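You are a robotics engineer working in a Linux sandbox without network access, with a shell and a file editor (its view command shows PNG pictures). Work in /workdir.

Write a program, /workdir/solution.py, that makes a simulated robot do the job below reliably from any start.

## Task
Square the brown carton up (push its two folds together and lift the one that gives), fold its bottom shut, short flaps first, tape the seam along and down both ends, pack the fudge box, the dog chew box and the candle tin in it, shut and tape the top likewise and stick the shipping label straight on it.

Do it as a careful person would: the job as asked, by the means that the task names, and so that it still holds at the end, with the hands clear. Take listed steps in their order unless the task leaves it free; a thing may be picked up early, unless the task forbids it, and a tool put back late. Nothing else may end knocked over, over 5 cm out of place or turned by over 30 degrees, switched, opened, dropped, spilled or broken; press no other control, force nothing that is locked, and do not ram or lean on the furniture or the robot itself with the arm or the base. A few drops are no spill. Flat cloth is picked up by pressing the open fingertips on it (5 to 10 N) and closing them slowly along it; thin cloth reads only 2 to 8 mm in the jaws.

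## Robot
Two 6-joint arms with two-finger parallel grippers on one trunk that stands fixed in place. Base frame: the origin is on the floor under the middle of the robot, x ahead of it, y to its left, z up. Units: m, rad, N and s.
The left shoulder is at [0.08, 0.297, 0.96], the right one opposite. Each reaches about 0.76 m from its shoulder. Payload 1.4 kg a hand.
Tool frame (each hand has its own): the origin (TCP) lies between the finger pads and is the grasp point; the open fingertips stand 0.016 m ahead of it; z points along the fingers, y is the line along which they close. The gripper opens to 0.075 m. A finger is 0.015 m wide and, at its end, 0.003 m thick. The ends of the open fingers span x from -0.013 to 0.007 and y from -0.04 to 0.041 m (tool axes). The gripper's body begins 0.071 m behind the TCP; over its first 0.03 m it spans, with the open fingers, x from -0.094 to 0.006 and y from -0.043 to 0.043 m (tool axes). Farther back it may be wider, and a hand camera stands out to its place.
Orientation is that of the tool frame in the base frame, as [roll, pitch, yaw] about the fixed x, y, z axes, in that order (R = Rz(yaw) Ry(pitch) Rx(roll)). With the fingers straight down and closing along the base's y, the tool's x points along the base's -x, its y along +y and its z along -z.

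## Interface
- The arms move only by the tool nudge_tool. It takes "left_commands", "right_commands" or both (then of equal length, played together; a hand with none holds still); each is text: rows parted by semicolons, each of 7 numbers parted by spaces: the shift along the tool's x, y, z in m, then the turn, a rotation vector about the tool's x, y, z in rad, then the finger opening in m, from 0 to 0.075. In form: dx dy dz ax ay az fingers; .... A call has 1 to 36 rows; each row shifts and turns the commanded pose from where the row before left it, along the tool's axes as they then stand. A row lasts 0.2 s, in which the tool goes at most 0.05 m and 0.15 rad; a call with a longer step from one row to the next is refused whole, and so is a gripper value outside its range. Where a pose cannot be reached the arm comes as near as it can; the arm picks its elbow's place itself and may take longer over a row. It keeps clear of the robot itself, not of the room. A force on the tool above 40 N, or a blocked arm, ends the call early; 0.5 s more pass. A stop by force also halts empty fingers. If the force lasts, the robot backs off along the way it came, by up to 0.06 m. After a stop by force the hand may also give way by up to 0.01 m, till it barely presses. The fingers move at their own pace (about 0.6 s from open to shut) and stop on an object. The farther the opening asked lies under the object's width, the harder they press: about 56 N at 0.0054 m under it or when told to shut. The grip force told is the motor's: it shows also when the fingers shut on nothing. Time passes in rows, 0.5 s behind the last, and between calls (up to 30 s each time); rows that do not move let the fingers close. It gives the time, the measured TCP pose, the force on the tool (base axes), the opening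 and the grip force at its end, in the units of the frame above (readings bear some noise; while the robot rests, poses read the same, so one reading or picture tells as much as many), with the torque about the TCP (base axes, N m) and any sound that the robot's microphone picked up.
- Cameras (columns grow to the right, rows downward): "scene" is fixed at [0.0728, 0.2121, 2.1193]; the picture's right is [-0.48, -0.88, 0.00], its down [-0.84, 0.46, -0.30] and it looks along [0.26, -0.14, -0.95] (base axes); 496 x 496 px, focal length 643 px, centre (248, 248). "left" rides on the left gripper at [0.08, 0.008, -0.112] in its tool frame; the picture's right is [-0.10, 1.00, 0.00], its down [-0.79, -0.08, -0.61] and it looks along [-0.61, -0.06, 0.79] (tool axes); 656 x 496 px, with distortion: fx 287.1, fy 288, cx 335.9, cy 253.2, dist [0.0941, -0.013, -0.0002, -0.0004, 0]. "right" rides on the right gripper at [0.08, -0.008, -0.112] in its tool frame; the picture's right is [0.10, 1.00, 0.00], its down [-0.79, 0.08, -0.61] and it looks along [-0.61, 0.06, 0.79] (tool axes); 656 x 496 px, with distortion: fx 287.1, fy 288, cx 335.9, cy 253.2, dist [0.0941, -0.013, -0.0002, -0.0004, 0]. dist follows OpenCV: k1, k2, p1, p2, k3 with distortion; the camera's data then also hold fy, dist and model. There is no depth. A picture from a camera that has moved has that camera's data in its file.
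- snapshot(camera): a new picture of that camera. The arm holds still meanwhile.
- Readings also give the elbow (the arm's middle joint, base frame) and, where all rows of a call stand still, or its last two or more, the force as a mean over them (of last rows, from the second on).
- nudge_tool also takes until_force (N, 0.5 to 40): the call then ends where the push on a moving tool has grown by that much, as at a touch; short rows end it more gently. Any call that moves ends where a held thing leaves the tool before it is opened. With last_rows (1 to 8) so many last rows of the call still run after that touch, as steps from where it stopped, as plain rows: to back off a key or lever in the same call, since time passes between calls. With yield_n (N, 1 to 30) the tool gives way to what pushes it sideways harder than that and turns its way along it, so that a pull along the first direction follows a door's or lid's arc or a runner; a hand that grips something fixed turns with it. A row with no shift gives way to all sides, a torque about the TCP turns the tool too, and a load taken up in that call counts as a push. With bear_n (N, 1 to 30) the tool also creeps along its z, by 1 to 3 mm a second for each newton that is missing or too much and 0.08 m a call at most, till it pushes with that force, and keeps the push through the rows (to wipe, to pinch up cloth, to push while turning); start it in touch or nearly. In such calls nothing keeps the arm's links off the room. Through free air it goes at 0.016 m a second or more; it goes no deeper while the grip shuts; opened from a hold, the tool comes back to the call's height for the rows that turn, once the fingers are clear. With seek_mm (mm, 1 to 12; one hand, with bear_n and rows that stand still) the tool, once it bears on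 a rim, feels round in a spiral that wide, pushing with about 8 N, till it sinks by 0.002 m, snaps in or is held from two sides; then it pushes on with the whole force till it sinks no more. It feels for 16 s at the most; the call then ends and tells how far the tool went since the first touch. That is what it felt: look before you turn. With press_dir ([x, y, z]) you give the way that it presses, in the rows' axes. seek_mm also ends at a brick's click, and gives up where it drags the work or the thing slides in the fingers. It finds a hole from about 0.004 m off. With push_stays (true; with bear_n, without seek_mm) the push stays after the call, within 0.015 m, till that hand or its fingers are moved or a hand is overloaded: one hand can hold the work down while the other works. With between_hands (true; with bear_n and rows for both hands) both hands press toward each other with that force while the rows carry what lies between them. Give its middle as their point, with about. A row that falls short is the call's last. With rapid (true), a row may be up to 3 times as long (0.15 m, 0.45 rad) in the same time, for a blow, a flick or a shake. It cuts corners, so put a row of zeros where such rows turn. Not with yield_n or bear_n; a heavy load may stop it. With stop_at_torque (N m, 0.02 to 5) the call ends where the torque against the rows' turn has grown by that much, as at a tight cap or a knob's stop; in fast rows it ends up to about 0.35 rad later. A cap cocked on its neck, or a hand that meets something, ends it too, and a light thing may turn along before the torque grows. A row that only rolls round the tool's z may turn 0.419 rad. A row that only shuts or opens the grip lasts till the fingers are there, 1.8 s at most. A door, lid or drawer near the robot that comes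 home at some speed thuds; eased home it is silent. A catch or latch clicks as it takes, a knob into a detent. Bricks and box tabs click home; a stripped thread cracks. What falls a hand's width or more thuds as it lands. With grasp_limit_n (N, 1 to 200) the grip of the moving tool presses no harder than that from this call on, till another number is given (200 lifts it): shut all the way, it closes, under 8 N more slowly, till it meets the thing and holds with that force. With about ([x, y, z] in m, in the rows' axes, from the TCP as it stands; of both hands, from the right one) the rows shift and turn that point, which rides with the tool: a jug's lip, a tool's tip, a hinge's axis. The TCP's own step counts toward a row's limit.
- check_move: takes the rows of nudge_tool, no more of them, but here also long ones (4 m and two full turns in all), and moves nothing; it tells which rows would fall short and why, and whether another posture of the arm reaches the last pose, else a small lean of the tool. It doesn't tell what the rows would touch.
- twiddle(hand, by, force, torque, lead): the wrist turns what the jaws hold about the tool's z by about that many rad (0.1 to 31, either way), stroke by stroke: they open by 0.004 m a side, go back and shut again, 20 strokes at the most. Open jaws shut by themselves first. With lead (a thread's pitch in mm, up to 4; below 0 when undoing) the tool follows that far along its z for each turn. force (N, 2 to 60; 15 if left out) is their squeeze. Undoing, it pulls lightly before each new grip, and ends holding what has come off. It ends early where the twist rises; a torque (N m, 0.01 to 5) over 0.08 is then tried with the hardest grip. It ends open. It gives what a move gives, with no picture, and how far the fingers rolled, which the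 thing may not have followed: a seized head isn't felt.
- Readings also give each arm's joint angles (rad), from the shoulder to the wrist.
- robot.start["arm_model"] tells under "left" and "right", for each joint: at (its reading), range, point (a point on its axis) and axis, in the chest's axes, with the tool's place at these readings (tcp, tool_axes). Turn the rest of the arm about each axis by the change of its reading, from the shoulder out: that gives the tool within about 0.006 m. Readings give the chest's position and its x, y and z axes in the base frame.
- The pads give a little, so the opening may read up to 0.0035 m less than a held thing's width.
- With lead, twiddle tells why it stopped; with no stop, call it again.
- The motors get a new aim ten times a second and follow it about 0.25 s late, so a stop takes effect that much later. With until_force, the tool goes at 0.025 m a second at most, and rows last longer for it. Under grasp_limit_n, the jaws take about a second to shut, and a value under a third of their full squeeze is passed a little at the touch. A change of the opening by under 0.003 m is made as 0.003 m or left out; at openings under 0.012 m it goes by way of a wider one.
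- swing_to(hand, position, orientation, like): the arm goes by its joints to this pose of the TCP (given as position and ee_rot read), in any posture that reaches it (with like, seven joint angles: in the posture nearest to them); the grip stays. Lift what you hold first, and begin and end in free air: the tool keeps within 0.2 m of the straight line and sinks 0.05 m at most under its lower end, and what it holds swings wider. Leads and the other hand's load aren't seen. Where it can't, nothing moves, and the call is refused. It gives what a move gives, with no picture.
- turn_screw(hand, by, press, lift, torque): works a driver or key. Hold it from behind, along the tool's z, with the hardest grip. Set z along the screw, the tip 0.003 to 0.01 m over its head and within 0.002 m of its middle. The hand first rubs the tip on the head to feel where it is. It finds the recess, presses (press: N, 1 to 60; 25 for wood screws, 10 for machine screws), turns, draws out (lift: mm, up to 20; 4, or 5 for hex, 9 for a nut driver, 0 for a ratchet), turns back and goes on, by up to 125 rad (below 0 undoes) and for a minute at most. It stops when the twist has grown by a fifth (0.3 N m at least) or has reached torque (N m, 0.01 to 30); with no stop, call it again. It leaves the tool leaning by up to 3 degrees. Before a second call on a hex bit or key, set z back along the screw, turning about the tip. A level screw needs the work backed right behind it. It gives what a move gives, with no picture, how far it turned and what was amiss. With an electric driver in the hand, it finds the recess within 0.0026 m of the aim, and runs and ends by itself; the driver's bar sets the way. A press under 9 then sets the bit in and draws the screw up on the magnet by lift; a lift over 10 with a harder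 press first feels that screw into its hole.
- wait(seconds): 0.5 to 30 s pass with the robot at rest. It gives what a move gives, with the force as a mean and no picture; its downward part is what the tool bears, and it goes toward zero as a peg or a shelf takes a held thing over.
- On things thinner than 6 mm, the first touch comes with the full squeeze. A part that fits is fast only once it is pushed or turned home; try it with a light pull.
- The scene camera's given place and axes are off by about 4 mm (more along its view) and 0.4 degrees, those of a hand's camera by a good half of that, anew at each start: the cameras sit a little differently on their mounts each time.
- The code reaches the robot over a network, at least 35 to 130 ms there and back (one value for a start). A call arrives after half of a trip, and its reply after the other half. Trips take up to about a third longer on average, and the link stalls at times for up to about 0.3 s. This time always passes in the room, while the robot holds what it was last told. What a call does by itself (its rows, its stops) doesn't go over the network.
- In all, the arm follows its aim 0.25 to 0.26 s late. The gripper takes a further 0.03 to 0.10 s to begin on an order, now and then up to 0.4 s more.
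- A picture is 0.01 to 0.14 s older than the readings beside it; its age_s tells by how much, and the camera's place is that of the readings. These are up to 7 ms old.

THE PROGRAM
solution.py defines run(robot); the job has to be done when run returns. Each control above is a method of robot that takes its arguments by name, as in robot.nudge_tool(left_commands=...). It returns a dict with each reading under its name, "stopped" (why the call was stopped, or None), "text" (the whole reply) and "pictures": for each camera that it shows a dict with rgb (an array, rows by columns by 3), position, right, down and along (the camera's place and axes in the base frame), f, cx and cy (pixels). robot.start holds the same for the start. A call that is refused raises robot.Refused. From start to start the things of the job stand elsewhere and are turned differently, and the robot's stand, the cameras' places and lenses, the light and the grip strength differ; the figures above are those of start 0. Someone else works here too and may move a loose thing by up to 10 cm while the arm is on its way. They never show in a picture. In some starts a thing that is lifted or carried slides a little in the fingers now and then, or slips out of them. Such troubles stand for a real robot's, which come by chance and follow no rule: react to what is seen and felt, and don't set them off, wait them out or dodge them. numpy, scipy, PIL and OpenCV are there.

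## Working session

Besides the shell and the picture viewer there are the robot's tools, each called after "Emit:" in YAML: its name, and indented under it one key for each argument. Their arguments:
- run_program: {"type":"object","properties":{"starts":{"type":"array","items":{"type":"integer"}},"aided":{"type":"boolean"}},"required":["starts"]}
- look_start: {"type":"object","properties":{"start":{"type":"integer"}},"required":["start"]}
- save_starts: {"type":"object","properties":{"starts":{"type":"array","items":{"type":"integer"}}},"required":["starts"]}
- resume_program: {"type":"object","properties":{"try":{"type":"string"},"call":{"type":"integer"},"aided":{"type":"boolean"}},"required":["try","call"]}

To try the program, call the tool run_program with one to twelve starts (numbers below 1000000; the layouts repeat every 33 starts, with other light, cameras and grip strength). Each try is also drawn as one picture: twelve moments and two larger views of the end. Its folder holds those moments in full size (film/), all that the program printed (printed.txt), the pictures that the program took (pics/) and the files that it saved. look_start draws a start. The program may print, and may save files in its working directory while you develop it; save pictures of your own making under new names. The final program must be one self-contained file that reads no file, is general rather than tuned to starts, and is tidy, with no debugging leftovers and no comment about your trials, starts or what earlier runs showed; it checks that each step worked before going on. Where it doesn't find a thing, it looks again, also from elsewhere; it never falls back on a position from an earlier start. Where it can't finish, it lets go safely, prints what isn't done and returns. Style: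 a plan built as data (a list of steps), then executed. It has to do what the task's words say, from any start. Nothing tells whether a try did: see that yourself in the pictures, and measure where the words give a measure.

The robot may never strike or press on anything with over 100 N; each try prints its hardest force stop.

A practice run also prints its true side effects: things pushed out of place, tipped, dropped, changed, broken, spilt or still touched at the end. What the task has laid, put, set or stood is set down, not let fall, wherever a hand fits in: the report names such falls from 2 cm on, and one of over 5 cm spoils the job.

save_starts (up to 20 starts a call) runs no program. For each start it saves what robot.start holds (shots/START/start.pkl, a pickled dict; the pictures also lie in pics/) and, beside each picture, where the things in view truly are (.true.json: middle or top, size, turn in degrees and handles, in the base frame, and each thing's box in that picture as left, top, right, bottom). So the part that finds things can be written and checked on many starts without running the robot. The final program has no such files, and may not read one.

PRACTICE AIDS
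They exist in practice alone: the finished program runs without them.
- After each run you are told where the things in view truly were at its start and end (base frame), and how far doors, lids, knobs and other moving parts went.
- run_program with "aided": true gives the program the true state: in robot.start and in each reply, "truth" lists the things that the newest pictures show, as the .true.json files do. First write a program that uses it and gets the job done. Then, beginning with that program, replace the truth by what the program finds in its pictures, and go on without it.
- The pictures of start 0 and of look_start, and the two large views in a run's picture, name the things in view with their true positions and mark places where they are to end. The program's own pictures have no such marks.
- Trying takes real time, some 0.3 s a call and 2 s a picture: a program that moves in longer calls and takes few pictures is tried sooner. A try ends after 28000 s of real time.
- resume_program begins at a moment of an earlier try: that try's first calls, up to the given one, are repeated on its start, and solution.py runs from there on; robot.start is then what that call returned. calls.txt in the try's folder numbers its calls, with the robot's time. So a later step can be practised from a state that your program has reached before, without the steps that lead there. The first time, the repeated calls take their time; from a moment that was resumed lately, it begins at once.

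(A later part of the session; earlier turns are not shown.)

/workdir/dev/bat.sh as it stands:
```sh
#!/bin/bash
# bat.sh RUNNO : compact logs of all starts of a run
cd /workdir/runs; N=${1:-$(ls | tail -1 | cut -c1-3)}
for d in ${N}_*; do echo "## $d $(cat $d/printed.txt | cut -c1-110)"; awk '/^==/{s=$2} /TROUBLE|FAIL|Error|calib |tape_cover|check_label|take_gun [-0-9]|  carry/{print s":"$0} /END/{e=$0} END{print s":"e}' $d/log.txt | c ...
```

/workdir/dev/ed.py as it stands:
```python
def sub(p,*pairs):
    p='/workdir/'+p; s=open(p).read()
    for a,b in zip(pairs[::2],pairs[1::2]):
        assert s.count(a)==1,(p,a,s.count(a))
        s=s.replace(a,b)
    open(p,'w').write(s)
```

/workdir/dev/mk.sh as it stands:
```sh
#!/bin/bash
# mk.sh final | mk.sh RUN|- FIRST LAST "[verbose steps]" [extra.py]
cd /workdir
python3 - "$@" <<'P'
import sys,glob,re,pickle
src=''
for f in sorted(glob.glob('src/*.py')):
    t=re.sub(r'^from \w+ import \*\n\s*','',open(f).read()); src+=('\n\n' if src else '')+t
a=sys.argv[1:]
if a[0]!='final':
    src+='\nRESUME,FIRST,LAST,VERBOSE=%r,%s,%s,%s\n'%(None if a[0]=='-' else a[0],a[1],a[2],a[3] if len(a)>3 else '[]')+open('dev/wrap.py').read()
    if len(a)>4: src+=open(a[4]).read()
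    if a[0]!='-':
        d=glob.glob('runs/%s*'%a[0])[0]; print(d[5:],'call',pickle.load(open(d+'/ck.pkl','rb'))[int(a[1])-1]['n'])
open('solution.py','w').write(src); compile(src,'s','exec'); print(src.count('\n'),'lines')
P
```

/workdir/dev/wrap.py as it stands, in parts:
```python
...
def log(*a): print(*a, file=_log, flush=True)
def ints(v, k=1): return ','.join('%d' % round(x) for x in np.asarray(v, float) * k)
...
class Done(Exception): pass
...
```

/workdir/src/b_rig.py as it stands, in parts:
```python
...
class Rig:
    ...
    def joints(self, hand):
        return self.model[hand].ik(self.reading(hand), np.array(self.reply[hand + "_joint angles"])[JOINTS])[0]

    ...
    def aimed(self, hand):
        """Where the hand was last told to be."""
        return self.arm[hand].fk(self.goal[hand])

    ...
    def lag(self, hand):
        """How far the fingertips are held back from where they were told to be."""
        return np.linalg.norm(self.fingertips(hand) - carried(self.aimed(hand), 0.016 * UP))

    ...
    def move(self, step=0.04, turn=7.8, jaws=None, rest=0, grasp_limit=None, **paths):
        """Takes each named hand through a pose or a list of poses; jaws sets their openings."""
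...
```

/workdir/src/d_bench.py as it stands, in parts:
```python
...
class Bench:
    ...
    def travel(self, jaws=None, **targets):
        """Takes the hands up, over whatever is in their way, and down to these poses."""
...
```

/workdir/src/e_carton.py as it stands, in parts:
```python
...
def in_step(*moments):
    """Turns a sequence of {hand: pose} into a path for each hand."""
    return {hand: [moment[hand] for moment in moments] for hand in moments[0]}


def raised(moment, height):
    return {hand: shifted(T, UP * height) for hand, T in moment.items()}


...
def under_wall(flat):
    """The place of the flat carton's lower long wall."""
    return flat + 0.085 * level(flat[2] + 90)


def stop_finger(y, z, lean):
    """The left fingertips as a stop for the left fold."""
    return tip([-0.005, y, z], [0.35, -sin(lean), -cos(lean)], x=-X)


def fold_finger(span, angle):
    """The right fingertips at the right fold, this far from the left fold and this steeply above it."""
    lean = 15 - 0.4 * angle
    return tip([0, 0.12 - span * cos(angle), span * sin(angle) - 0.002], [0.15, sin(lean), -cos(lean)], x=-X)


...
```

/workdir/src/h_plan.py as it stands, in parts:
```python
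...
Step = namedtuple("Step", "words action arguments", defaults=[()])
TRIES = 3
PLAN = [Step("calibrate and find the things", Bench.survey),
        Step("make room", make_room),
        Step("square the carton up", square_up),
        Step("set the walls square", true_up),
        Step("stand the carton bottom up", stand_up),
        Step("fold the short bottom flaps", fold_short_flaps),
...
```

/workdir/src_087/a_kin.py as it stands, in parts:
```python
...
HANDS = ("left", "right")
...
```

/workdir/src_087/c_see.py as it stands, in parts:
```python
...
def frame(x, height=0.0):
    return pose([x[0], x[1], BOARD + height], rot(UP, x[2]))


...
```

Emit:
run_program:
  starts: [1,3,7,31]
  aided: true

```text
start 1: the program ran to its end; ended at 932 s after 441 calls; force stops 0; side effects: none; picture: runs/089_start1/film.png
truly, at the start (base frame, m): brown carton middle [0.479, 0.146, 0.75], turned -94.0 degrees; fudge box middle [0.36, 0.34, 0.766], turned -86.0 degrees; dog chew box middle [0.469, 0.383, 0.768], turned 104.0 degrees; candle tin middle [0.335, -0.227, 0.768], turned -177.0 degrees; shipping label middle [0.595, 0.36, 0.823], turned -90.0 degrees; brown carton back bottom flap middle [0.375, -0.017, 0.76], turned to 0.0 degrees (shut 90.0, open 0.0); brown carton front bottom flap middle [0.386, 0.152, 0.75], turned to 0.0 degrees (shut 90.0, open 0.0); brown carton back wall middle [0.468, -0.023, 0.76], turned to 178.0 degrees (shut 90.0, open 0.0); brown carton left bottom flap middle [0.392, 0.187, 0.757], turned to 0.0 degrees (shut 90.0, open 0.0); grey packing board middle [0.5, 0.01, 0.744], turned -90.0 degrees; brown carton left wall middle [0.481, 0.181, 0.757], turned to 2.0 degrees (shut 90.0, open 0.0);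 brown carton back top flap middle [0.562, -0.029, 0.76], turned to 0.0 degrees (shut 90.0, open 0.0); brown carton front top flap middle [0.573, 0.14, 0.75], turned to 0.0 degrees (shut 90.0, open 0.0); brown carton left top flap middle [0.571, 0.175, 0.757], turned to 0.0 degrees (shut 90.0, open 0.0); label feeder middle [0.621, 0.36, 0.785], turned -90.0 degrees
truly, at the end (base frame, m): brown carton middle [0.484, -0.039, 0.8], turned -37.0 degrees; shipping label middle [0.456, -0.081, 0.853], turned -127.0 degrees; red tape gun middle [0.49, -0.366, 0.777], turned 10.0 degrees; brown carton back top flap middle [0.409, -0.145, 0.851], turned to 90.2 degrees (shut 90.0, open 0.0); brown carton back wall middle [0.383, -0.18, 0.8], turned to 91.6 degrees (shut 90.0, open 0.0); brown carton right top flap middle [0.496, -0.158, 0.847], turned to 89.9 degrees (shut 90.0, open 0.0)
truly, parts that move: brown carton back bottom flap turns from 90 (shut) to 0 (open) degrees: 0 at the start, -7.6 to 90.3 on the way, 90 at the end; brown carton front bottom flap turns from 90 (shut) to 0 (open) degrees: 0 at the start, -1.5 to 90.3 on the way, 90 at the end; brown carton back wall turns from 90 (shut) to 0 (open) degrees: 178 at the start, 47.8 to 178 on the way, 91.6 at the end; brown carton left bottom flap turns from 90 (shut) to 0 (open) degrees: 0 at the start, 0 to 111.6 on the way, 89.7 at the end; brown carton left wall turns from 90 (shut) to 0 (open) degrees: 2 at the start, 2 to 132.2 on the way, 88.4 at the end; brown carton back top flap turns from 90 (shut) to 0 (open) degrees: 0 at the start, -1.1 to 90.3 on the way, 90.2 at the end; brown carton front top flap turns from 90 (shut) to 0 (open) degrees: 0 at the start, -11.8 to 90.3 on the way, 90.2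 at the end; brown carton left top flap turns from 90 (shut) to 0 (open) degrees: 0 at the start, 0 to 110.6 on the way, 89.9 at the end
The carton is packed, taped and labelled.

start 3: the program ran to its end; ended at 835 s after 394 calls; force stops 0; side effects: none; picture: runs/089_start3/film.png
truly, at the start (base frame, m): brown carton middle [0.376, 0.009, 0.75], turned -89.0 degrees; fudge box middle [0.256, 0.251, 0.766], turned -85.0 degrees; brown carton inside top [0.332, 0.008, 0.836], turned -89.0 degrees; dog chew box middle [0.384, 0.221, 0.768], turned 47.0 degrees; candle tin middle [0.275, -0.343, 0.768], turned -89.0 degrees; shipping label middle [0.49, 0.277, 0.823], turned -89.0 degrees; brown carton front bottom flap middle [0.283, 0.007, 0.75], turned to 0.0 degrees (shut 90.0, open 0.0); brown carton back bottom flap middle [0.287, -0.163, 0.76], turned to 0.0 degrees (shut 90.0, open 0.0); brown carton left bottom flap middle [0.286, 0.042, 0.757], turned to 0.0 degrees (shut 90.0, open 0.0); brown carton back wall middle [0.38, -0.161, 0.76], turned to 178.0 degrees (shut 90.0, open 0.0); brown carton left wall middle [0.376, 0.044, 0.757], turned to 2.0 degrees (shut 90.0, open 0.0); grey packing board middle [0.403, -0.075, 0.744], turned -89.0 degrees; brown carton front top flap middle [0.47, 0.011, 0.75], turned to 0.0 degrees (shut 90.0, open 0.0); brown carton back top flap middle [0.474, -0.159, 0.76], turned to 0.0 degrees (shut 90.0, open 0.0); brown carton left top flap middle [0.465, 0.046, 0.757], turned to 0.0 degrees (shut 90.0, open 0.0); label feeder middle [0.516, 0.277, 0.785], turned -89.0 degrees
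truly, at the end (base frame, m): brown carton middle [0.469, -0.034, 0.8], turned -38.0 degrees; shipping label middle [0.441, -0.073, 0.853], turned -127.0 degrees; red tape gun middle [0.404, -0.451, 0.777], turned 11.0 degrees; brown carton back top flap middle [0.392, -0.14, 0.851], turned to 90.2 degrees (shut 90.0, open 0.0); brown carton back wall middle [0.366, -0.174, 0.8], turned to 91.4 degrees (shut 90.0, open 0.0); label feeder middle [0.518, 0.277, 0.785], turned -89.0 degrees; brown carton right top flap middle [0.479, -0.153, 0.847], turned to 89.9 degrees (shut 90.0, open 0.0); brown carton right wall middle [0.514, -0.179, 0.8], turned to 88.6 degrees (shut 90.0, open 0.0)
truly, parts that move: brown carton front bottom flap turns from 90 (shut) to 0 (open) degrees: 0 at the start, -0.2 to 90.3 on the way, 90 at the end; brown carton back bottom flap turns from 90 (shut) to 0 (open) degrees: 0 at the start, -7.6 to 90.3 on the way, 90 at the end; brown carton left bottom flap turns from 90 (shut) to 0 (open) degrees: 0 at the start, 0 to 112.2 on the way, 89.7 at the end; brown carton back wall turns from 90 (shut) to 0 (open) degrees: 178 at the start, 47 to 178 on the way, 91.4 at the end; brown carton left wall turns from 90 (shut) to 0 (open) degrees: 2 at the start, 2 to 133 on the way, 88.6 at the end; brown carton front top flap turns from 90 (shut) to 0 (open) degrees: 0 at the start, -9.1 to 90.3 on the way, 90.2 at the end; brown carton back top flap turns from 90 (shut) to 0 (open) degrees: 0 at the start, -1.1 to 90.3 on the way, 90.2 at the end; brown carton left top flap turns from 90 (shut) to 0 (open) degrees: 0 at the start, 0 to 111.3 on the way, 89.9 at the end
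The carton is packed, taped and labelled.

start 7: the program ran to its end; ended at 247 s after 143 calls; force stops 0; side effects: none; picture: runs/089_start7/film.png
truly, at the start (base frame, m): brown carton middle [0.525, 0.045, 0.75], turned -90.0 degrees; fudge box middle [0.41, 0.29, 0.766], turned -86.0 degrees; brown carton inside top [0.48, 0.045, 0.836], turned -90.0 degrees; dog chew box middle [0.496, 0.324, 0.768], turned 79.0 degrees; candle tin middle [0.395, -0.283, 0.768], turned 96.0 degrees; shipping label middle [0.645, 0.31, 0.823], turned -90.0 degrees; brown carton back bottom flap middle [0.431, -0.125, 0.76], turned to 0.0 degrees (shut 90.0, open 0.0); brown carton left bottom flap middle [0.435, 0.08, 0.757], turned to 0.0 degrees (shut 90.0, open 0.0); brown carton right bottom flap middle [0.435, -0.16, 0.753], turned to -0.0 degrees (shut 90.0, open 0.0); brown carton front bottom flap middle [0.431, 0.045, 0.75], turned to 0.0 degrees (shut 90.0, open 0.0); brown carton left wall middle [0.525, 0.08, 0.757], turned to 2.0 degrees (shut 90.0, open 0.0); brown carton back wall middle [0.525, -0.125, 0.76], turned to 178.0 degrees (shut 90.0, open 0.0); grey packing board middle [0.55, -0.04, 0.744], turned -90.0 degrees; brown carton left top flap middle [0.615, 0.08, 0.757], turned to 0.0 degrees (shut 90.0, open 0.0); label feeder middle [0.671, 0.31, 0.785], turned -90.0 degrees; brown carton front top flap middle [0.619, 0.045, 0.75], turned to 0.0 degrees (shut 90.0, open 0.0)
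truly, at the end (base frame, m): brown carton middle [0.329, -0.078, 0.884], turned -20.0 degrees; fudge box middle [0.41, 0.29, 0.766], turned -86.0 degrees; brown carton inside top [0.359, 0.004, 0.929], turned -20.0 degrees; dog chew box middle [0.512, 0.334, 0.768], turned 78.0 degrees; candle tin middle [0.41, -0.319, 0.768], turned 96.0 degrees; shipping label middle [0.645, 0.31, 0.823], turned -90.0 degrees; brown carton back bottom flap middle [0.462, 0.031, 0.978], turned to 1.5 degrees (shut 90.0, open 0.0); brown carton front bottom flap middle [0.329, -0.077, 0.978], turned to 1.5 degrees (shut 90.0, open 0.0); brown carton back wall middle [0.463, 0.032, 0.884], turned to 121.2 degrees (shut 90.0, open 0.0); brown carton right bottom flap middle [0.51, -0.066, 0.974], turned to 0.3 degrees (shut 90.0, open 0.0); brown carton left bottom flap middle [0.282, 0.02, 0.974], turned to -0.3 degrees (shut 90.0, open 0.0); brown carton right wall middle [0.51, -0.066, 0.884], turned to 58.8 degrees (shut 90.0, open 0.0); brown carton left wall middle [0.282, 0.02, 0.884], turned to 58.8 degrees (shut 90.0, open 0.0); brown carton back top flap middle [0.463, 0.031, 0.791], turned to 0.9 degrees (shut 90.0, open 0.0); brown carton front top flap middle [0.329, -0.078, 0.791], turned to 0.0 degrees (shut 90.0, open 0.0); brown carton right top flap middle [0.51, -0.066, 0.795], turned to -0.0 degrees (shut 90.0, open 0.0)
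truly, parts that move: brown carton back bottom flap turns from 90 (shut) to 0 (open) degrees: 0 at the start, -11.9 to 10.9 on the way, 1.5 at the end; brown carton left bottom flap turns from 90 (shut) to 0 (open) degrees: 0 at the start, -1.5 to 15.1 on the way, -0.3 at the end; brown carton right bottom flap turns from 90 (shut) to 0 (open) degrees: -0 at the start, -1.7 to 15.6 on the way, 0.3 at the end; brown carton front bottom flap turns from 90 (shut) to 0 (open) degrees: 0 at the start, -11.4 to 3.4 on the way, 1.5 at the end; brown carton left wall turns from 90 (shut) to 0 (open) degrees: 2 at the start, 2 to 130.6 on the way, 58.8 at the end; brown carton back wall turns from 90 (shut) to 0 (open) degrees: 178 at the start, 49.4 to 178 on the way, 121.2 at the end; brown carton left top flap turns from 90 (shut) to 0 (open) degrees: 0 at the start, 0 to 0 on the way, -0 at the end; brown carton front top flap turns from 90 (shut) to 0 (open) degrees: 0 at the start, -0.1 to 2.4 on the way, 0 at the end
Stopped, since the near flap is not between the left fingers. Not done: fold the long bottom flaps; press them flat; turn the carton for taping; tape the bottom; turn the carton back; turn the carton over; pack the fudge box; pack the dog chew box; pack the candle tin; fold the short top flaps; fold the long top flaps; press them flat; turn the carton for taping; tape the top; put the tape gun back; stick the label on; clear the hands.

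start 31: the program ran to its end; ended at 883 s after 445 calls; force stops 0; side effects: none; picture: runs/089_start31/film.png
truly, at the start (base frame, m): brown carton middle [0.387, -0.117, 0.75], turned -3.0 degrees; fudge box middle [0.278, 0.158, 0.766], turned 84.0 degrees; brown carton inside top [0.384, -0.162, 0.836], turned -3.0 degrees; dog chew box middle [0.41, 0.121, 0.768], turned -179.0 degrees; candle tin middle [0.316, -0.434, 0.768], turned -89.0 degrees; shipping label middle [0.541, 0.183, 0.823], turned -89.0 degrees; brown carton left bottom flap middle [0.347, -0.205, 0.757], turned to 0.0 degrees (shut 90.0, open 0.0); brown carton front bottom flap middle [0.382, -0.211, 0.75], turned to 0.0 degrees (shut 90.0, open 0.0); brown carton left wall middle [0.352, -0.115, 0.757], turned to 2.0 degrees (shut 90.0, open 0.0); grey packing board middle [0.449, -0.168, 0.744], turned -89.0 degrees; brown carton left top flap middle [0.357, -0.025, 0.757], turned to 0.0 degrees (shut 90.0, open 0.0); brown carton front top flap middle [0.392, -0.023, 0.75], turned to 0.0 degrees (shut 90.0, open 0.0); brown carton back bottom flap middle [0.551, -0.221, 0.76], turned to 0.0 degrees (shut 90.0, open 0.0); brown carton back wall middle [0.557, -0.127, 0.76], turned to 178.0 degrees (shut 90.0, open 0.0); brown carton back top flap middle [0.562, -0.033, 0.76], turned to 0.0 degrees (shut 90.0, open 0.0); brown carton right top flap middle [0.597, -0.039, 0.753], turned to -0.0 degrees (shut 90.0, open 0.0)
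truly, at the end (base frame, m): brown carton middle [0.491, -0.055, 0.8], turned -85.0 degrees; fudge box middle [0.448, -0.112, 0.773], turned 93.0 degrees; brown carton inside top [0.405, -0.063, 0.756], turned -85.0 degrees; dog chew box middle [0.382, -0.121, 0.775], turned 94.0 degrees; candle tin middle [0.316, -0.467, 0.768], turned -82.0 degrees; shipping label middle [0.541, 0.183, 0.823], turned -89.0 degrees; brown carton left top flap middle [0.394, 0.057, 0.89], turned to 1.3 degrees (shut 90.0, open 0.0); brown carton right top flap middle [0.416, -0.184, 0.89], turned to -0.0 degrees (shut 90.0, open 0.0); brown carton back top flap middle [0.317, -0.071, 0.894], turned to -1.3 degrees (shut 90.0, open 0.0); brown carton left wall middle [0.394, 0.058, 0.8], turned to 89.7 degrees (shut 90.0, open 0.0); brown carton right wall middle [0.416, -0.184, 0.8], turned to 89.7 degrees (shut 90.0, open 0.0); brown carton front top flap middle [0.491, -0.055, 0.894], turned to 0.9 degrees (shut 90.0, open 0.0); brown carton back wall middle [0.318, -0.071, 0.8], turned to 90.3 degrees (shut 90.0, open 0.0); brown carton left bottom flap middle [0.398, 0.015, 0.754], turned to 89.9 degrees (shut 90.0, open 0.0); brown carton right bottom flap middle [0.412, -0.141, 0.754], turned to 89.9 degrees (shut 90.0, open 0.0); grey packing board middle [0.449, -0.169, 0.744], turned -89.0 degrees
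truly, parts that move: brown carton left bottom flap turns from 90 (shut) to 0 (open) degrees: 0 at the start, 0 to 111.5 on the way, 89.9 at the end; brown carton front bottom flap turns from 90 (shut) to 0 (open) degrees: 0 at the start, -2.6 to 90.3 on the way, 90.1 at the end; brown carton left wall turns from 90 (shut) to 0 (open) degrees: 2 at the start, 2 to 133.8 on the way, 89.7 at the end; brown carton left top flap turns from 90 (shut) to 0 (open) degrees: 0 at the start, 0 to 1.3 on the way, 1.3 at the end; brown carton front top flap turns from 90 (shut) to 0 (open) degrees: 0 at the start, -3.5 to 3.7 on the way, 0.9 at the end; brown carton back bottom flap turns from 90 (shut) to 0 (open) degrees: 0 at the start, -7.8 to 90.3 on the way, 90.1 at the end; brown carton back wall turns from 90 (shut) to 0 (open) degrees: 178 at the start, 46.2 to 178 on the way, 90.3 at the end; brown carton back top flap turns from 90 (shut) to 0 (open) degrees: 0 at the start, -1.3 to 6.2 on the way, -1.3 at the end
Stopped, since the candle tin is not to be seen. Not done: pack the candle tin; fold the short top flaps; fold the long top flaps; press them flat; turn the carton for taping; tape the top; put the tape gun back; stick the label on; clear the hands.
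```

```bash
cd /workdir; dev/bat.sh
```

```text
## 089_start1 The carton is packed, taped and labelled.
0:  calib 469,63,-4 496,11,0 mis 1,2,3,2,3,3,2,3,1,2,2,2,2,1 sup 9,9,6,7,9,7,9,9,9,8,9,8,9,9 gauge -4,2,0
1:  carry candle tin 356,-309,0
9:  carry tape gun 496,-389,56
9:  take_gun 1,0,0,2,-20,5 s0.75
9:  tape_cover [1. 1. 1.]
19:  take_gun 0,0,-1,2,-27,4 s0.74
19:  tape_cover [0.62 1.   1.  ]
19:  TROUBLE the tape covers only [0.62 1.   1.  ] of right end, seam and left end
19:  take_gun -1,0,0,1,-28,4 s0.73
19:  tape_cover [0.88 1.   1.  ]
20:  carry tape gun 484,-365,10
21:  check_label 449,-79,143 s0.69
22:   441 END t932 cpu0
## 089_start3 The carton is packed, taped and labelled.
0:  calib 379,-78,1 404,-78,1 mis 2,3,2,2,4,3,2,3,2,5,3,3,2,2 sup 10,9,9,9,9,8,9,9,5,7,8,9,9,10 gauge 1,-2,0
1:  carry dog chew box 376,301,17
9:  carry tape gun 392,-459,43
9:  take_gun -3,0,-5,3,-50,-1 s0.68
9:  tape_cover [1. 1. 1.]
14:  TROUBLE the candle tin is not between the fingers
14:  #27 can FAIL 508,90,0 s0.00 d44721.4 err 204,485,0
14:  #28 can FAIL 332,-142,0 s0.00 d44721.4 err 28,253,0
14:  #29 can FAIL 508,54,0 s0.00 d44721.4 err 204,449,0
14:  #30 can FAIL 301,-395,0 s1.00 d2.4 err -3,1,0
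19:  take_gun 1,0,-1,2,-16,4 s0.64
19:  tape_cover [1. 1. 1.]
20:  carry tape gun 402,-454,11
21:  check_label 437,-73,143 s0.61
22:   394 END t835 cpu0
## 089_start31 Stopped, since the candle tin is not to be seen. Not done: pack the candle tin; fold the short top flaps; fold
0:  calib 464,-122,87 441,-168,1 mis 2,8,4,8,7,8,6,6,12,10,14,4,2,2 sup 7,6,6,6,7,5,6,6,4,5,5,6,6,7 gauge -8,-1,0
0:  TROUBLE the views of the flat carton disagree
0:  calib 462,-119,87 439,-164,1 mis 1,7,7,9,7,8,7,6,18,8,14,4,28,1 sup 7,6,6,6,7,5,6,6,5,5,5,7,6,7 gauge -10,2,0
0:  TROUBLE the views of the flat carton disagree
0:  calib 464,-121,87 440,-167,1 mis 2,7,6,8,6,8,6,5,14,8,5,3,3,2 sup 7,6,6,7,7,5,6,5,4,5,5,7,6,7 gauge -8,0,0
1:  carry dog chew box 395,153,1
1:  carry candle tin 305,-469,0
9:  carry tape gun 427,-547,35
9:  take_gun 0,1,-1,3,-12,0 s0.78
9:  tape_cover [0.  0.1 0. ]
9:  TROUBLE the tape covers only [0.  0.1 0. ] of right end, seam and left end
9:  take_gun 0,1,1,3,-7,3 s0.80
9:  tape_cover [1. 1. 1.]
14:  TROUBLE a move was cut short: stopped in row 5 (right hand): the held thing left the tool; the commanded pose is now the measured one
14:  #39 can FAIL 548,-3,0 s0.00 d44721.4 err 240,464,0
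14:  #40 can FAIL 311,-466,0 s1.00 d2.2 err 3,0,0
14:  #41 can FAIL 548,-35,0 s0.00 d44721.4 err 240,432,0
14:  #42 can FAIL 311,-466,0 s0.80 d2.4 err 3,0,0
14:  #43 can FAIL 558,-295,0 s0.00 d44721.4 err 250,172,0
14:  #44 can FAIL 564,-499,0 s0.00 d44721.4 err 256,-32,0
14:  #45 can FAIL 552,1,0 s0.00 d44721.4 err 244,468,0
14:  #46 can FAIL 311,-467,0 s1.00 d2.2 err 3,0,0
14:  TROUBLE the candle tin is not to be seen
14:  #48 can FAIL 548,-3,0 s0.00 d44721.4 err 240,464,0
14:  #49 can FAIL 311,-466,0 s1.00 d2.2 err 3,0,0
14:  #50 can FAIL 548,-39,0 s0.00 d44721.4 err 240,428,0
14:  #51 can FAIL 311,-466,0 s0.80 d2.4 err 3,0,0
14:  #52 can FAIL 552,-299,0 s0.00 d44721.4 err 244,168,0
14:  #53 can FAIL 560,-499,0 s0.00 d44721.4 err 252,-32,0
14:  #54 can FAIL 548,-3,0 s0.00 d44721.4 err 240,464,0
14:  #55 can FAIL 311,-466,0 s1.00 d2.2 err 3,0,0
14:  TROUBLE the candle tin is not to be seen
14:   445 END t883 cpu4
## 089_start7 Stopped, since the near flap is not between the left fingers. Not done: fold the long bottom flaps; press them
0:  calib 515,-43,0 540,-43,0 mis 1,2,2,3,4,3,3,2,2,2,4,4,2,1 sup 9,9,10,9,9,8,9,8,9,9,9,8,9,9 gauge -10,-3,0
1:  carry dog chew box 500,337,78
1:  carry candle tin 400,-323,0
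2:  TROUBLE a move was cut short: stopped in row 25 (right hand): the arm was blocked (hand on something outside); the commanded pose is now the measured one
2:  #11 carton FAIL 541,-47,4 s0.27 d0.6 err 3,4,0
2:  #12 carton FAIL 540,-61,5 s0.31 d0.9 err 2,-10,1
2:  #14 carton FAIL 541,-47,4 s0.27 d0.6 err 2,4,0
2:  #15 carton FAIL 541,-61,5 s0.32 d0.9 err 3,-10,1
6:  TROUBLE the near flap is not between the left fingers
6:  #20 carton FAIL 387,-24,-61,117,59,0,58,-5 s0.27 d0.7 err 2,4,-131,58,59,-1,58,-6
6:  #21 carton FAIL 387,-23,-61,115,57,0,60,-1 s0.25 d1.2 err 1,5,-131,57,57,-1,60,-3
6:  #22 carton FAIL 387,-26,-62,116,60,2,60,-9 s0.24 d0.6 err 2,1,-132,57,60,1,60,-11
6:  TROUBLE the carton is not as expected
6:   143 END t246 cpu2
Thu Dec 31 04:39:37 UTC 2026
```

```bash
cd /workdir; ls -la --time-style=full-iso runs/089*/log.txt runs/089*/00[1-4]s.png | cut -c30-; sed -n '/== 2/,/== 7/p' runs/089_start7/log.txt | cut -c1-200
```

```text
54 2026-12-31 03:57:13.668778408 +0000 runs/089_start1/004s.png
07 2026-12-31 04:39:02.196884214 +0000 runs/089_start1/log.txt
64 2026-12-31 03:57:13.616778406 +0000 runs/089_start3/004s.png
44 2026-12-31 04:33:39.416870599 +0000 runs/089_start3/log.txt
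33 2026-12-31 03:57:12.824778373 +0000 runs/089_start31/004s.png
41 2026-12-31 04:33:16.692869641 +0000 runs/089_start31/log.txt
67 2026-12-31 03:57:12.980778379 +0000 runs/089_start7/004s.png
61 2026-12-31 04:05:57.024800483 +0000 runs/089_start7/log.txt
== 2 square the carton up
   50 travel |l e3,1,3 w0 z839 |r e-1,0,3 w0 z839
  #9 carton 514,-43,0 s0.74 d0.4 err -1,0,0
   54 square rt=0 |l e4,0,5 w0 z751 |r e0,-1,4 w0 z750
   55 square |l e6,16,5 w0 z751 |r e0,-20,4 w0 z749
  TROUBLE a move was cut short: stopped in row 25 (right hand): the arm was blocked (hand on something outside); the commanded pose is now the measured one
   56 square C[542,43,750 y-87 t0] W=30 |r e0,0,0 w0 z941
   57 let_go C[542,37,750 y-86 t0] W=13 |l e5,15,4 w15 z826 |r e-1,-2,1 w15 z1019
   58 travel |l e-6,5,5 w75 z1071 |r e-3,-2,-3 w75 z1063
   61 travel |l e1,2,-1 w75 z1005 |r e0,-2,-1 w75 z1004
  #10 carton 537,-62,4 s0.35 d0.8 err -1,-11,0
   65 travel |l e1,-2,4 w0 z840 |r e1,2,4 w0 z840
  #11 carton FAIL 541,-47,4 s0.27 d0.6 err 3,4,0
   69 travel |l e0,2,-1 w75 z1004 |r e1,1,-3 w75 z1002
  #12 carton FAIL 540,-61,5 s0.31 d0.9 err 2,-10,1
   73 travel |l e0,-1,-3 w75 z1023 |r e1,0,-1 w75 z1025
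  #13 carton 539,-51,4 s0.38 d0.6 err 1,-1,0
   77 travel |l e1,0,2 w0 z838 |r e2,1,5 w0 z841
  #14 carton FAIL 541,-47,4 s0.27 d0.6 err 2,4,0
   81 travel |l e1,1,-4 w75 z1001 |r e2,1,-2 w75 z1003
  #15 carton FAIL 541,-61,5 s0.32 d0.9 err 3,-10,1
   85 travel |l e0,-1,-3 w75 z1023 |r e1,0,-2 w75 z1024
  #16 carton 539,-51,4 s0.40 d0.6 err 1,-1,0
   89 square |l e1,-1,5 w0 z751 |r e3,2,5 w0 z751
   90 square C[542,34,750 y-86 t0] |l e2,13,5 w0 z751 |r e5,-20,4 w0 z750
   91 square C[540,29,751 y-88 t0] |r e2,-11,1 w0 z908
   92 square C[537,30,751 y-87 t1] |l e-1,2,-7 w0 z752
   93 square C[489,-106,752 y-85 t1] ft=1 |l e-4,7,-7 w0 z752 |r e3,-4,-1 w0 z905
   94 overbe C[490,-109,753 y-86 t1] |l e-1,4,-5 w0 z752 |r e1,-6,-1 w0 z908
   95 overbe C[494,-119,755 y-85 t2] |r e3,-18,4 w0 z878
   97 overbe C[493,-111,750 y-85 t0] |r e2,1,1 w0 z931
   98 overbe |l e1,-3,-2 w0 z836
   99 travel |l e0,0,2 w75 z1052 |r e2,-1,-1 w75 z1050
  #17 carton 483,-117,5,83 s0.44 d0.4 err 0,-3,0,0
   102 END t181 cpu4 W=83
== 3 set the walls square
   102 END t181 cpu0
== 4 stand the carton bottom up
   103 travel |l e0,-2,0 w75 z1066 |r e1,-1,1 w60 z968
   104 stand_ |r e0,-1,0 w60 z915
   105 stand_ C[491,-111,753 y-85 t2] bb=-1 |r e-1,-2,-6 w25 z927
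   106 stand_ C[451,-95,792 y-86 t18] bb=-7 ft=2 W=80 |r e-1,-2,-7 w3 z993
   107 stand_ C[304,-53,889 y-90 t69] ft=1 |r e-1,-1,-3 w3 z1048
   108 stand_ C[369,-56,884 y-90 t90] bb=11 bt=2 W=84 |r e-16,1,8 w3 z985
   109 stand_ C[366,-56,884 y-90 t90] bb=1 bt=1 |r e-4,2,-3 w40 z973
   110 stand_ ft=0 |r e1,-1,-4 w40 z1052
   111 travel |l e-1,2,0 w75 z1079 |r e3,-1,-1 w75 z1077
  #18 carton 441,-69,0,84,8,1,4,-3 s0.46 d0.5 err 0,-2,0,0,8,1,4,-4
   114 END t204 cpu1
== 5 fold the short bottom flaps
   115 travel |l e0,2,1 w60 z1058 |r e-1,-1,0 w60 z1058
   116 fold_s |l e0,0,-3 w60 z995 |r e-2,-1,3 w60 z1000
   117 fold_s C[375,-42,884 y-55 t90] bb=-12 fb=-11 lb=15 rb=16 bt=0 W=36 |l e-3,17,21 w59 z983 |r e24,-21,16 w59 z978
   118 fold_s C[325,-110,884 y0 t90] bb=4 fb=3 lb=-2 rb=-2 W=29 |l e4,-5,14 w60 z907 |r e2,4,16 w60 z909
   119 fold_s C[327,-112,884 y-16 t90] bb=2 fb=1 lb=0 rb=0 W=58 |l e-2,-1,-5 w60 z1017 |r e-1,1,1 w60 z1023
   120 travel |l e2,-3,-2 w75 z1077 |r e5,0,-1 w75 z1078
  #19 carton 383,-56,-58,119,60,1,60,-1 s0.33 d0.6 err 2,2,-132,61,60,-1,60,-3
   123 END t219 cpu1
== 6 fold the long bottom flaps
   124 travel |l e-2,-1,2 w40 z1044 |r e1,-1,-1 w0 z1084
   125 fold_l C[329,-108,884 y-16 t90] fb=2 bt=1 |l e-2,3,-4 w40 z968 |r e2,-2,5 w0 z985
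   126 fold_l C[333,-87,884 y-18 t90] W=59 |l e-1,1,3 w15 z926 |r e3,0,5 w0 z928
   127 fold_l |l e-1,0,3 w0 z926
  TROUBLE the near flap is not between the left fingers
   128 let_go C[329,-78,884 y-20 t90] |l e-2,-1,-5 w15 z990 |r e1,0,-3 w15 z994
   129 travel |l e0,-2,-1 w75 z1065 |r e1,1,0 w75 z1065
   132 travel |l e-2,2,0 w75 z1078 |r e-1,0,1 w75 z1068
  #20 carton FAIL 387,-24,-61,117,59,0,58,-5 s0.27 d0.7 err 2,4,-131,58,59,-1,58,-6
   136 travel |l e2,1,-3 w75 z1100 |r e-2,2,1 w75 z1085
  #21 carton FAIL 387,-23,-61,115,57,0,60,-1 s0.25 d1.2 err 1,5,-131,57,57,-1,60,-3
   140 travel |l e-1,-1,3 w75 z1037 |r e-1,0,0 w75 z1034
  #22 carton FAIL 387,-26,-62,116,60,2,60,-9 s0.24 d0.6 err 2,1,-132,57,60,1,60,-11
  TROUBLE the carton is not as expected
   143 END t246 cpu2
```

```bash
cd /workdir; for s in 1 3 31; do sed -n '/== 2/,/== 6/p' runs/089_start$s/log.txt | grep -v travel | cut -c1-150; done; cat runs/089_start7/calls.txt | sed -n 56,57p | cut -c1-300
```

```text
== 2 square the carton up
  #9 carton 470,-9,-2 s0.72 d0.4 err -1,-1,0
   61 square C[478,75,750 y-92 t0] |l e1,0,6 w0 z752 |r e0,2,4 w0 z750
   62 square |l e4,17,6 w0 z752 |r e1,-19,4 w0 z750
   63 square C[479,74,751 y-91 t1] fb=1 W=91 |r e-6,-17,-1 w0 z905
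   64 square C[476,73,753 y-92 t1] W=94 |l e2,6,-7 w0 z753
   65 square C[487,-107,751 y-89 t0] |l e-2,9,-7 w0 z753 |r e-1,-4,-2 w0 z904
   66 overbe C[488,-112,752 y-91 t1] |l e1,5,-4 w0 z753 |r e-1,-6,-3 w0 z906
   67 overbe C[493,-123,756 y-90 t3] W=132 |r e-1,-17,1 w0 z875
   69 overbe C[493,-115,750 y-90 t0] W=87 |r e-1,1,-5 w0 z925
   70 overbe C[492,-116,750 y-90 t0] W=86 |l e2,-1,-3 w0 z835
  #10 carton 491,-116,0,87 s0.53 d0.4 err 2,-2,0,1
   74 END t147 cpu1
== 3 set the walls square
   74 END t147 cpu0
== 4 stand the carton bottom up
   76 stand_ |r e-3,1,-3 w60 z914
   77 stand_ C[491,-115,753 y-90 t1] bb=-1 |r e-4,-2,-8 w25 z925
   78 stand_ C[455,-99,792 y-91 t18] bb=-8 W=83 |r e-3,-2,-9 w3 z993
   79 stand_ C[278,-69,891 y-90 t69] bb=-7 |r e-2,1,-3 w3 z1047
   80 stand_ C[354,-69,885 y-90 t90] bb=12 bt=1 W=87 |r e-10,4,6 w3 z982
   81 stand_ C[345,-70,884 y-89 t90] bb=1 W=86 |r e-5,2,5 w40 z982
   82 stand_ |r e0,2,-4 w40 z1052
  #11 carton 427,-74,1,86,0,1,2,-1 s0.54 d0.3 err 0,-2,0,0,0,0,2,-2
   86 END t170 cpu1
== 5 fold the short bottom flaps
   88 fold_s |l e-1,-2,-1 w60 z996 |r e-2,-1,4 w60 z1001
   89 fold_s C[345,-77,884 y-85 t90] bb=-2 fb=-1 lb=51 rb=55 |l e0,17,7 w60 z970 |r e2,-15,3 w60 z965
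   90 fold_s C[346,-77,884 y-85 t90] fb=-2 lb=112 rb=116 W=88 |l e5,-9,20 w60 z913 |r e-1,9,12 w60 z906
   91 fold_s C[345,-77,884 y-85 t90] lb=57 rb=60 |l e1,0,-3 w60 z1019 |r e-1,3,1 w60 z1023
  #12 carton 429,-73,5,88,59,0,63,-2 s0.56 d0.4 err 2,-1,-1,0,2,1,3,-1
   95 END t184 cpu1
== 6 fold the long bottom flaps
== 20 put the tape gun back
  #43 tap 493,-407,55 s0.88 d0.4 err -3,-5,-1
   402 pick |r e2,1,3 w55 z765
   403 pick |r e0,1,2 w22 z764
   404 carry G[482,-365,783 y11 t2] |r e-6,0,-10 w22 z772
   405 set_do G[490,-367,777 y10 t0] |r e1,-2,3 w22 z763
   406 set_do |r e2,-3,3 w55 z763
   407 set_do |r e-1,0,-4 w55 z843
  #44 tap 485,-368,10 s0.97 d0.5 err -3,-3,0
  carry tape gun 484,-365,10
   408 END t858 cpu0
== 21 stick the label on
  #45 shi 592,366,0 s1.00 d0.3 err 2,4,0
   414 stick_ |l e-3,0,0 w30 z828
   415 stick_ |l e-1,1,1 w30 z829
   416 stick_ |l e0,1,2 w30 z829
   417 stick_ |l e-2,1,4 w30 z822
   418 stick_ G[490,-366,777 y10 t0] L[597,360,828 y-90 t0] |l e1,1,13 w0 z832
   419 stick_ L[593,359,832 y-90 t8] |l e2,1,4 w0 z838
   420 stick_ L[539,357,922 y-89 t33] |l e0,-1,0 w0 z948
   421 stick_ L[461,-86,910 y-127 t32] |l e-1,1,1 w0 z934
   422 stick_ L[462,-87,906 y-127 t34] |l e-1,1,0 w0 z932
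   423 stick_ L[457,-83,873 y-127 t22] |l e0,-1,3 w0 z889
   424 stick_ L[456,-82,859 y-127 t2] |l e1,-1,4 w0 z861
   426 stick_ |r e4,4,21 w0 z855
   427 stick_ L[456,-82,858 y-127 t0] |l e2,-2,9 w12 z866
   428 stick_ L[456,-81,853 y-127 t0] |l e2,-1,1 w12 z888
   430 stick_ |r e5,6,21 w0 z856
   431 stick_ |r e6,5,23 w0 z856
   432 stick_ |r e6,7,22 w0 z856
   433 stick_ |r e5,7,19 w0 z856
   434 stick_ |r e7,5,18 w0 z855
   435 stick_ |r e6,7,22 w0 z856
   436 stick_ |r e0,0,-6 w0 z909
  #46 carton 430,-111,53,91,88,99,90,97 s0.74 d0.4 err 2,-7,0,0,-2,9,1,7
  check_label 449,-79,143 s0.69
   440 END t927 cpu1
== 22 clear the hands
   441 END t932 cpu0
== 2 square the carton up
  #7 carton 378,-79,1 s0.77 d0.4 err -1,0,0
   45 square |l e0,2,5 w0 z751 |r e1,-1,4 w0 z750
   46 square C[376,6,750 y-88 t0] |l e2,16,5 w0 z751 |r e5,-24,4 w0 z750
   47 square C[373,3,751 y-90 t1] ft=1 W=93 |r e-2,-15,3 w0 z910
   48 square C[370,5,751 y-88 t1] W=94 |l e-3,5,-7 w0 z752
   49 square C[472,-104,751 y-88 t1] Ti[275,-344,768 y-89 t0] |l e-4,10,-6 w0 z753 |r e0,-3,3 w0 z909
   50 overbe C[475,-109,751 y-89 t0] W=95 |l e1,6,-3 w0 z753 |r e0,-4,-1 w0 z908
   51 overbe C[477,-122,756 y-88 t3] W=133 |r e1,-15,2 w0 z876
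   53 overbe C[477,-115,750 y-88 t0] G[401,-452,777 y11 t0] W=89 |r e-1,1,0 w0 z930
   54 overbe |l e0,-3,-1 w0 z837
  #8 carton 481,-121,2,90 s0.57 d0.4 err 2,-4,0,2
   58 END t116 cpu1 rt=0
== 3 set the walls square
   58 END t116 cpu0
== 4 stand the carton bottom up
   60 stand_ |r e0,1,-1 w60 z916
   61 stand_ C[476,-115,753 y-88 t2] bb=-1 W=88 |r e-3,-1,-5 w25 z928
   62 stand_ C[441,-102,791 y-89 t18] bb=-8 W=87 |r e-1,-2,-8 w3 z994
   63 stand_ C[261,-77,891 y-90 t69] bb=-7 |r e-1,-1,-3 w3 z1048
   64 stand_ C[336,-77,884 y-90 t90] bb=12 bt=3 W=90 |r e-12,3,7 w3 z983
   65 stand_ C[328,-77,884 y-89 t90] bb=1 bt=1 W=89 |r e-7,3,4 w40 z981
   66 stand_ |r e3,1,3 w40 z1059
  #9 carton 415,-80,2,88,10,1,3,-2 s0.51 d0.5 err 1,-2,1,-1,10,1,3,-3
   70 END t138 cpu1
== 5 fold the short bottom flaps
   72 fold_s |l e1,-1,-2 w60 z996 |r e-2,0,3 w60 z1000
   73 fold_s C[327,-80,884 y-88 t90] lb=54 rb=56 |l e-2,17,5 w60 z967 |r e3,-14,4 w60 z966
   74 fold_s C[329,-82,884 y-88 t90] lb=112 rb=118 bt=2 ft=0 |l e4,-8,20 w60 z914 |r e1,8,10 w60 z903
   75 fold_s lb=58 rb=61 |l e-1,-1,-6 w60 z1016 |r e-2,3,-2 w60 z1020
  #10 carton 416,-82,2,89,62,0,64,1 s0.58 d0.5 err 0,0,0,-1,4,0,3,0
   79 END t153 cpu1
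== 6 fold the long bottom flaps
== 20 put the tape gun back
  #42 tap 390,-465,41 s0.83 d0.4 err -2,-5,-1
   355 pick |r e1,-2,4 w55 z766
   356 pick G[389,-459,777 y42 t0] |r e0,-1,2 w22 z764
   357 carry G[394,-447,785 y11 t3] |r e-6,1,-8 w22 z774
   358 set_do G[404,-451,778 y11 t1] |r e3,-3,4 w22 z764
   359 set_do G[404,-451,777 y11 t0] |r e3,-3,4 w55 z764
   360 set_do |r e1,0,-1 w55 z846
  #43 tap 406,-458,11 s0.96 d0.4 err -1,-5,-1
  carry tape gun 402,-454,11
   361 END t763 cpu0
== 21 stick the label on
  #44 shi 493,276,1 s1.00 d0.3 err 3,1,0
   367 stick_ |l e-5,1,-12 w30 z814
   368 stick_ |l e-4,1,-10 w30 z828
   369 stick_ |l e-5,1,-14 w30 z823
   370 stick_ |l e-5,2,-12 w30 z817
   371 stick_ C[469,-35,800 y-38 t90] L[495,277,830 y-88 t0] |l e3,1,2 w0 z832
   372 stick_ L[486,276,830 y-88 t0] |l e-1,1,-12 w0 z833
   373 stick_ L[437,276,936 y-87 t29] |l e-1,-1,-3 w0 z959
   374 stick_ L[450,-78,908 y-126 t32] |l e1,2,-2 w0 z931
   375 stick_ L[448,-79,908 y-127 t34] |l e1,2,-3 w0 z932
   376 stick_ L[442,-74,874 y-127 t24] |l e1,1,2 w0 z891
   377 stick_ L[441,-74,859 y-127 t2] |l e2,1,2 w0 z861
   379 stick_ C[469,-34,800 y-38 t90] L[441,-74,859 y-127 t0] |r e5,4,21 w0 z855
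   380 stick_ L[441,-73,858 y-127 t0] |l e3,0,6 w12 z866
   381 stick_ L[441,-73,854 y-127 t0] |l e1,0,1 w12 z891
   383 stick_ |r e6,7,20 w0 z855
   384 stick_ |r e8,4,23 w0 z856
   385 stick_ |r e9,7,22 w0 z855
   386 stick_ |r e6,7,19 w0 z855
   387 stick_ L[441,-73,853 y-127 t0] |r e8,5,19 w0 z856
   388 stick_ |r e7,4,21 w0 z855
   389 stick_ |r e1,-3,-4 w0 z911
  #45 carton 418,-108,52,91,89,100,93,96 s0.63 d0.4 err 1,-6,0,0,-1,10,3,6
  check_label 437,-73,143 s0.61
   393 END t830 cpu1
== 22 clear the hands
   394 END t835 cpu0
== 2 square the carton up
  #10 carton 421,-207,14 s0.51 d0.5 err -6,0,0
   132 square rb=0 W=2 |l e1,-2,5 w0 z751 |r e2,-2,4 w0 z750
   133 square C[414,-128,750 y-76 t0] |l e1,13,5 w0 z751 |r e11,-25,4 w0 z750
   134 square C[423,-128,751 y-72 t1] W=87 |r e30,-23,14 w0 z921
   135 square C[413,-127,750 y-75 t0] fb=1 W=96 |l e-1,5,-7 w0 z753
   136 square C[490,-183,750 y-74 t0] Fu[278,157,766 y84 t0] Do[405,147,768 y-179 t0] W=93 |l e-8,10,-8 w0 z751 |r e3,-5,1 w0 z908
   137 overbe C[493,-188,750 y-76 t0] W=95 |l e-2,5,-5 w0 z751 |r e2,-5,-2 w0 z908
   138 overbe C[501,-200,756 y-74 t3] W=134 |r e7,-14,1 w0 z875
   140 overbe C[499,-199,750 y-74 t0] W=90 |r e-1,0,-2 w0 z928
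   141 overbe |l e-2,-1,-3 w0 z835
  #11 carton 495,-202,16,92 s0.52 d0.5 err 4,-3,0,2
   145 END t274 cpu1 Ti[309,-463,768 y-89 t0]
== 3 set the walls square
   145 END t274 cpu0
== 4 stand the carton bottom up
   147 stand_ |r e1,0,2 w60 z919
   148 stand_ C[499,-197,752 y-75 t1] bb=-1 |r e-2,0,-6 w25 z927
   149 stand_ C[458,-191,788 y-76 t18] bb=-8 W=88 |r e-1,-2,-8 w3 z993
   150 stand_ C[283,-85,891 y-90 t69] bb=-6 |r e0,-2,-4 w3 z1047
   151 stand_ C[359,-84,884 y-90 t90] bb=12 bt=2 W=90 |r e-10,2,6 w3 z982
   152 stand_ C[351,-84,884 y-89 t90] bb=1 bt=1 |r e-3,1,1 w40 z977
   153 stand_ ft=1 |r e2,-2,-1 w40 z1055
  #12 carton 432,-85,1,91,10,2,3,1 s0.47 d0.5 err 4,-3,0,1,10,2,3,0
   157 END t296 cpu1
== 5 fold the short bottom flaps
   159 fold_s |l e-1,-1,-4 w60 z993 |r e2,-1,1 w60 z999
   160 fold_s C[351,-87,884 y-89 t90] lb=55 rb=58 |l e-1,18,3 w60 z966 |r e3,-16,1 w60 z963
   161 fold_s lb=112 rb=116 |l e4,-11,18 w60 z912 |r e1,9,13 w60 z906
   162 fold_s lb=58 rb=60 |l e0,-1,-5 w60 z1017 |r e-1,1,-6 w60 z1016
  #13 carton 432,-84,1,90,62,4,60,1 s0.55 d0.5 err 4,1,0,0,4,4,0,0
   166 END t310 cpu1
== 6 fold the long bottom flaps
56 104.8 s nudge_tool
57 107.0 s nudge_tool
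```

```bash
cd /workdir; cat > dev/seg.sh <<'E'
#!/bin/bash
# seg.sh DIRGLOB steps-regex [width]
awk -v p="^($2)\$" '/^==/{on=($2~p)} on' /workdir/runs/$1*/log.txt | grep -v "^ *[0-9]* travel *|" | grep -v "heard.*rip" | cut -c1-${3:-170}
E
chmod +x dev/seg.sh; cat > /tmp/x.py <<'E'
def exp(bench):
    rig = bench.rig
    C = frame(under_wall(bench.carton))
    down = {"left": C @ stop_finger(0.13, -0.002, 38), "right": C @ fold_finger(0.43, 0)}
    bench.travel({h: 0 for h in HANDS}, **raised(down, 0.09))
    rig.move(step=0.02, jaws={h: 0 for h in HANDS}, **in_step(raised(down, 0.04), down))
    rig.move(step=0.008, left=C @ stop_finger(0.105, -0.002, 38), right=C @ fold_finger(0.39, 0))
    rig.move(step=0.015, right=[C @ fold_finger(*stage) for stage in [(0.39, 4), (0.39, 15), (0.39, 25), (0.39, 30)]])
    for span, a in [(0.37, 30), (0.35, 30), (0.33, 31), (0.31, 33), (0.29, 34), (.28, 35)]:
        rig.move(step=0.015, right=C @ fold_finger(span, a), left=rig.aimed('left'))
        log(rig.reply['left_contact_force'], rig.reply['right_contact_force'], [ints(np.degrees(rig.joints(h) - rig.goal[h])) for h in HANDS], [round(rig.lag(h) * 1000) for h in HANDS])
PLAN[2] = Step('x', exp); TRIES = 1
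def let_go(b): raise Done()
E
sed -i 's/^def run(robot):\n    try/&/' dev/wrap.py; dev/mk.sh 089_start7 2 2 "[2]" /tmp/x.py
```

```text
089_start7 call 49
1790 lines
```

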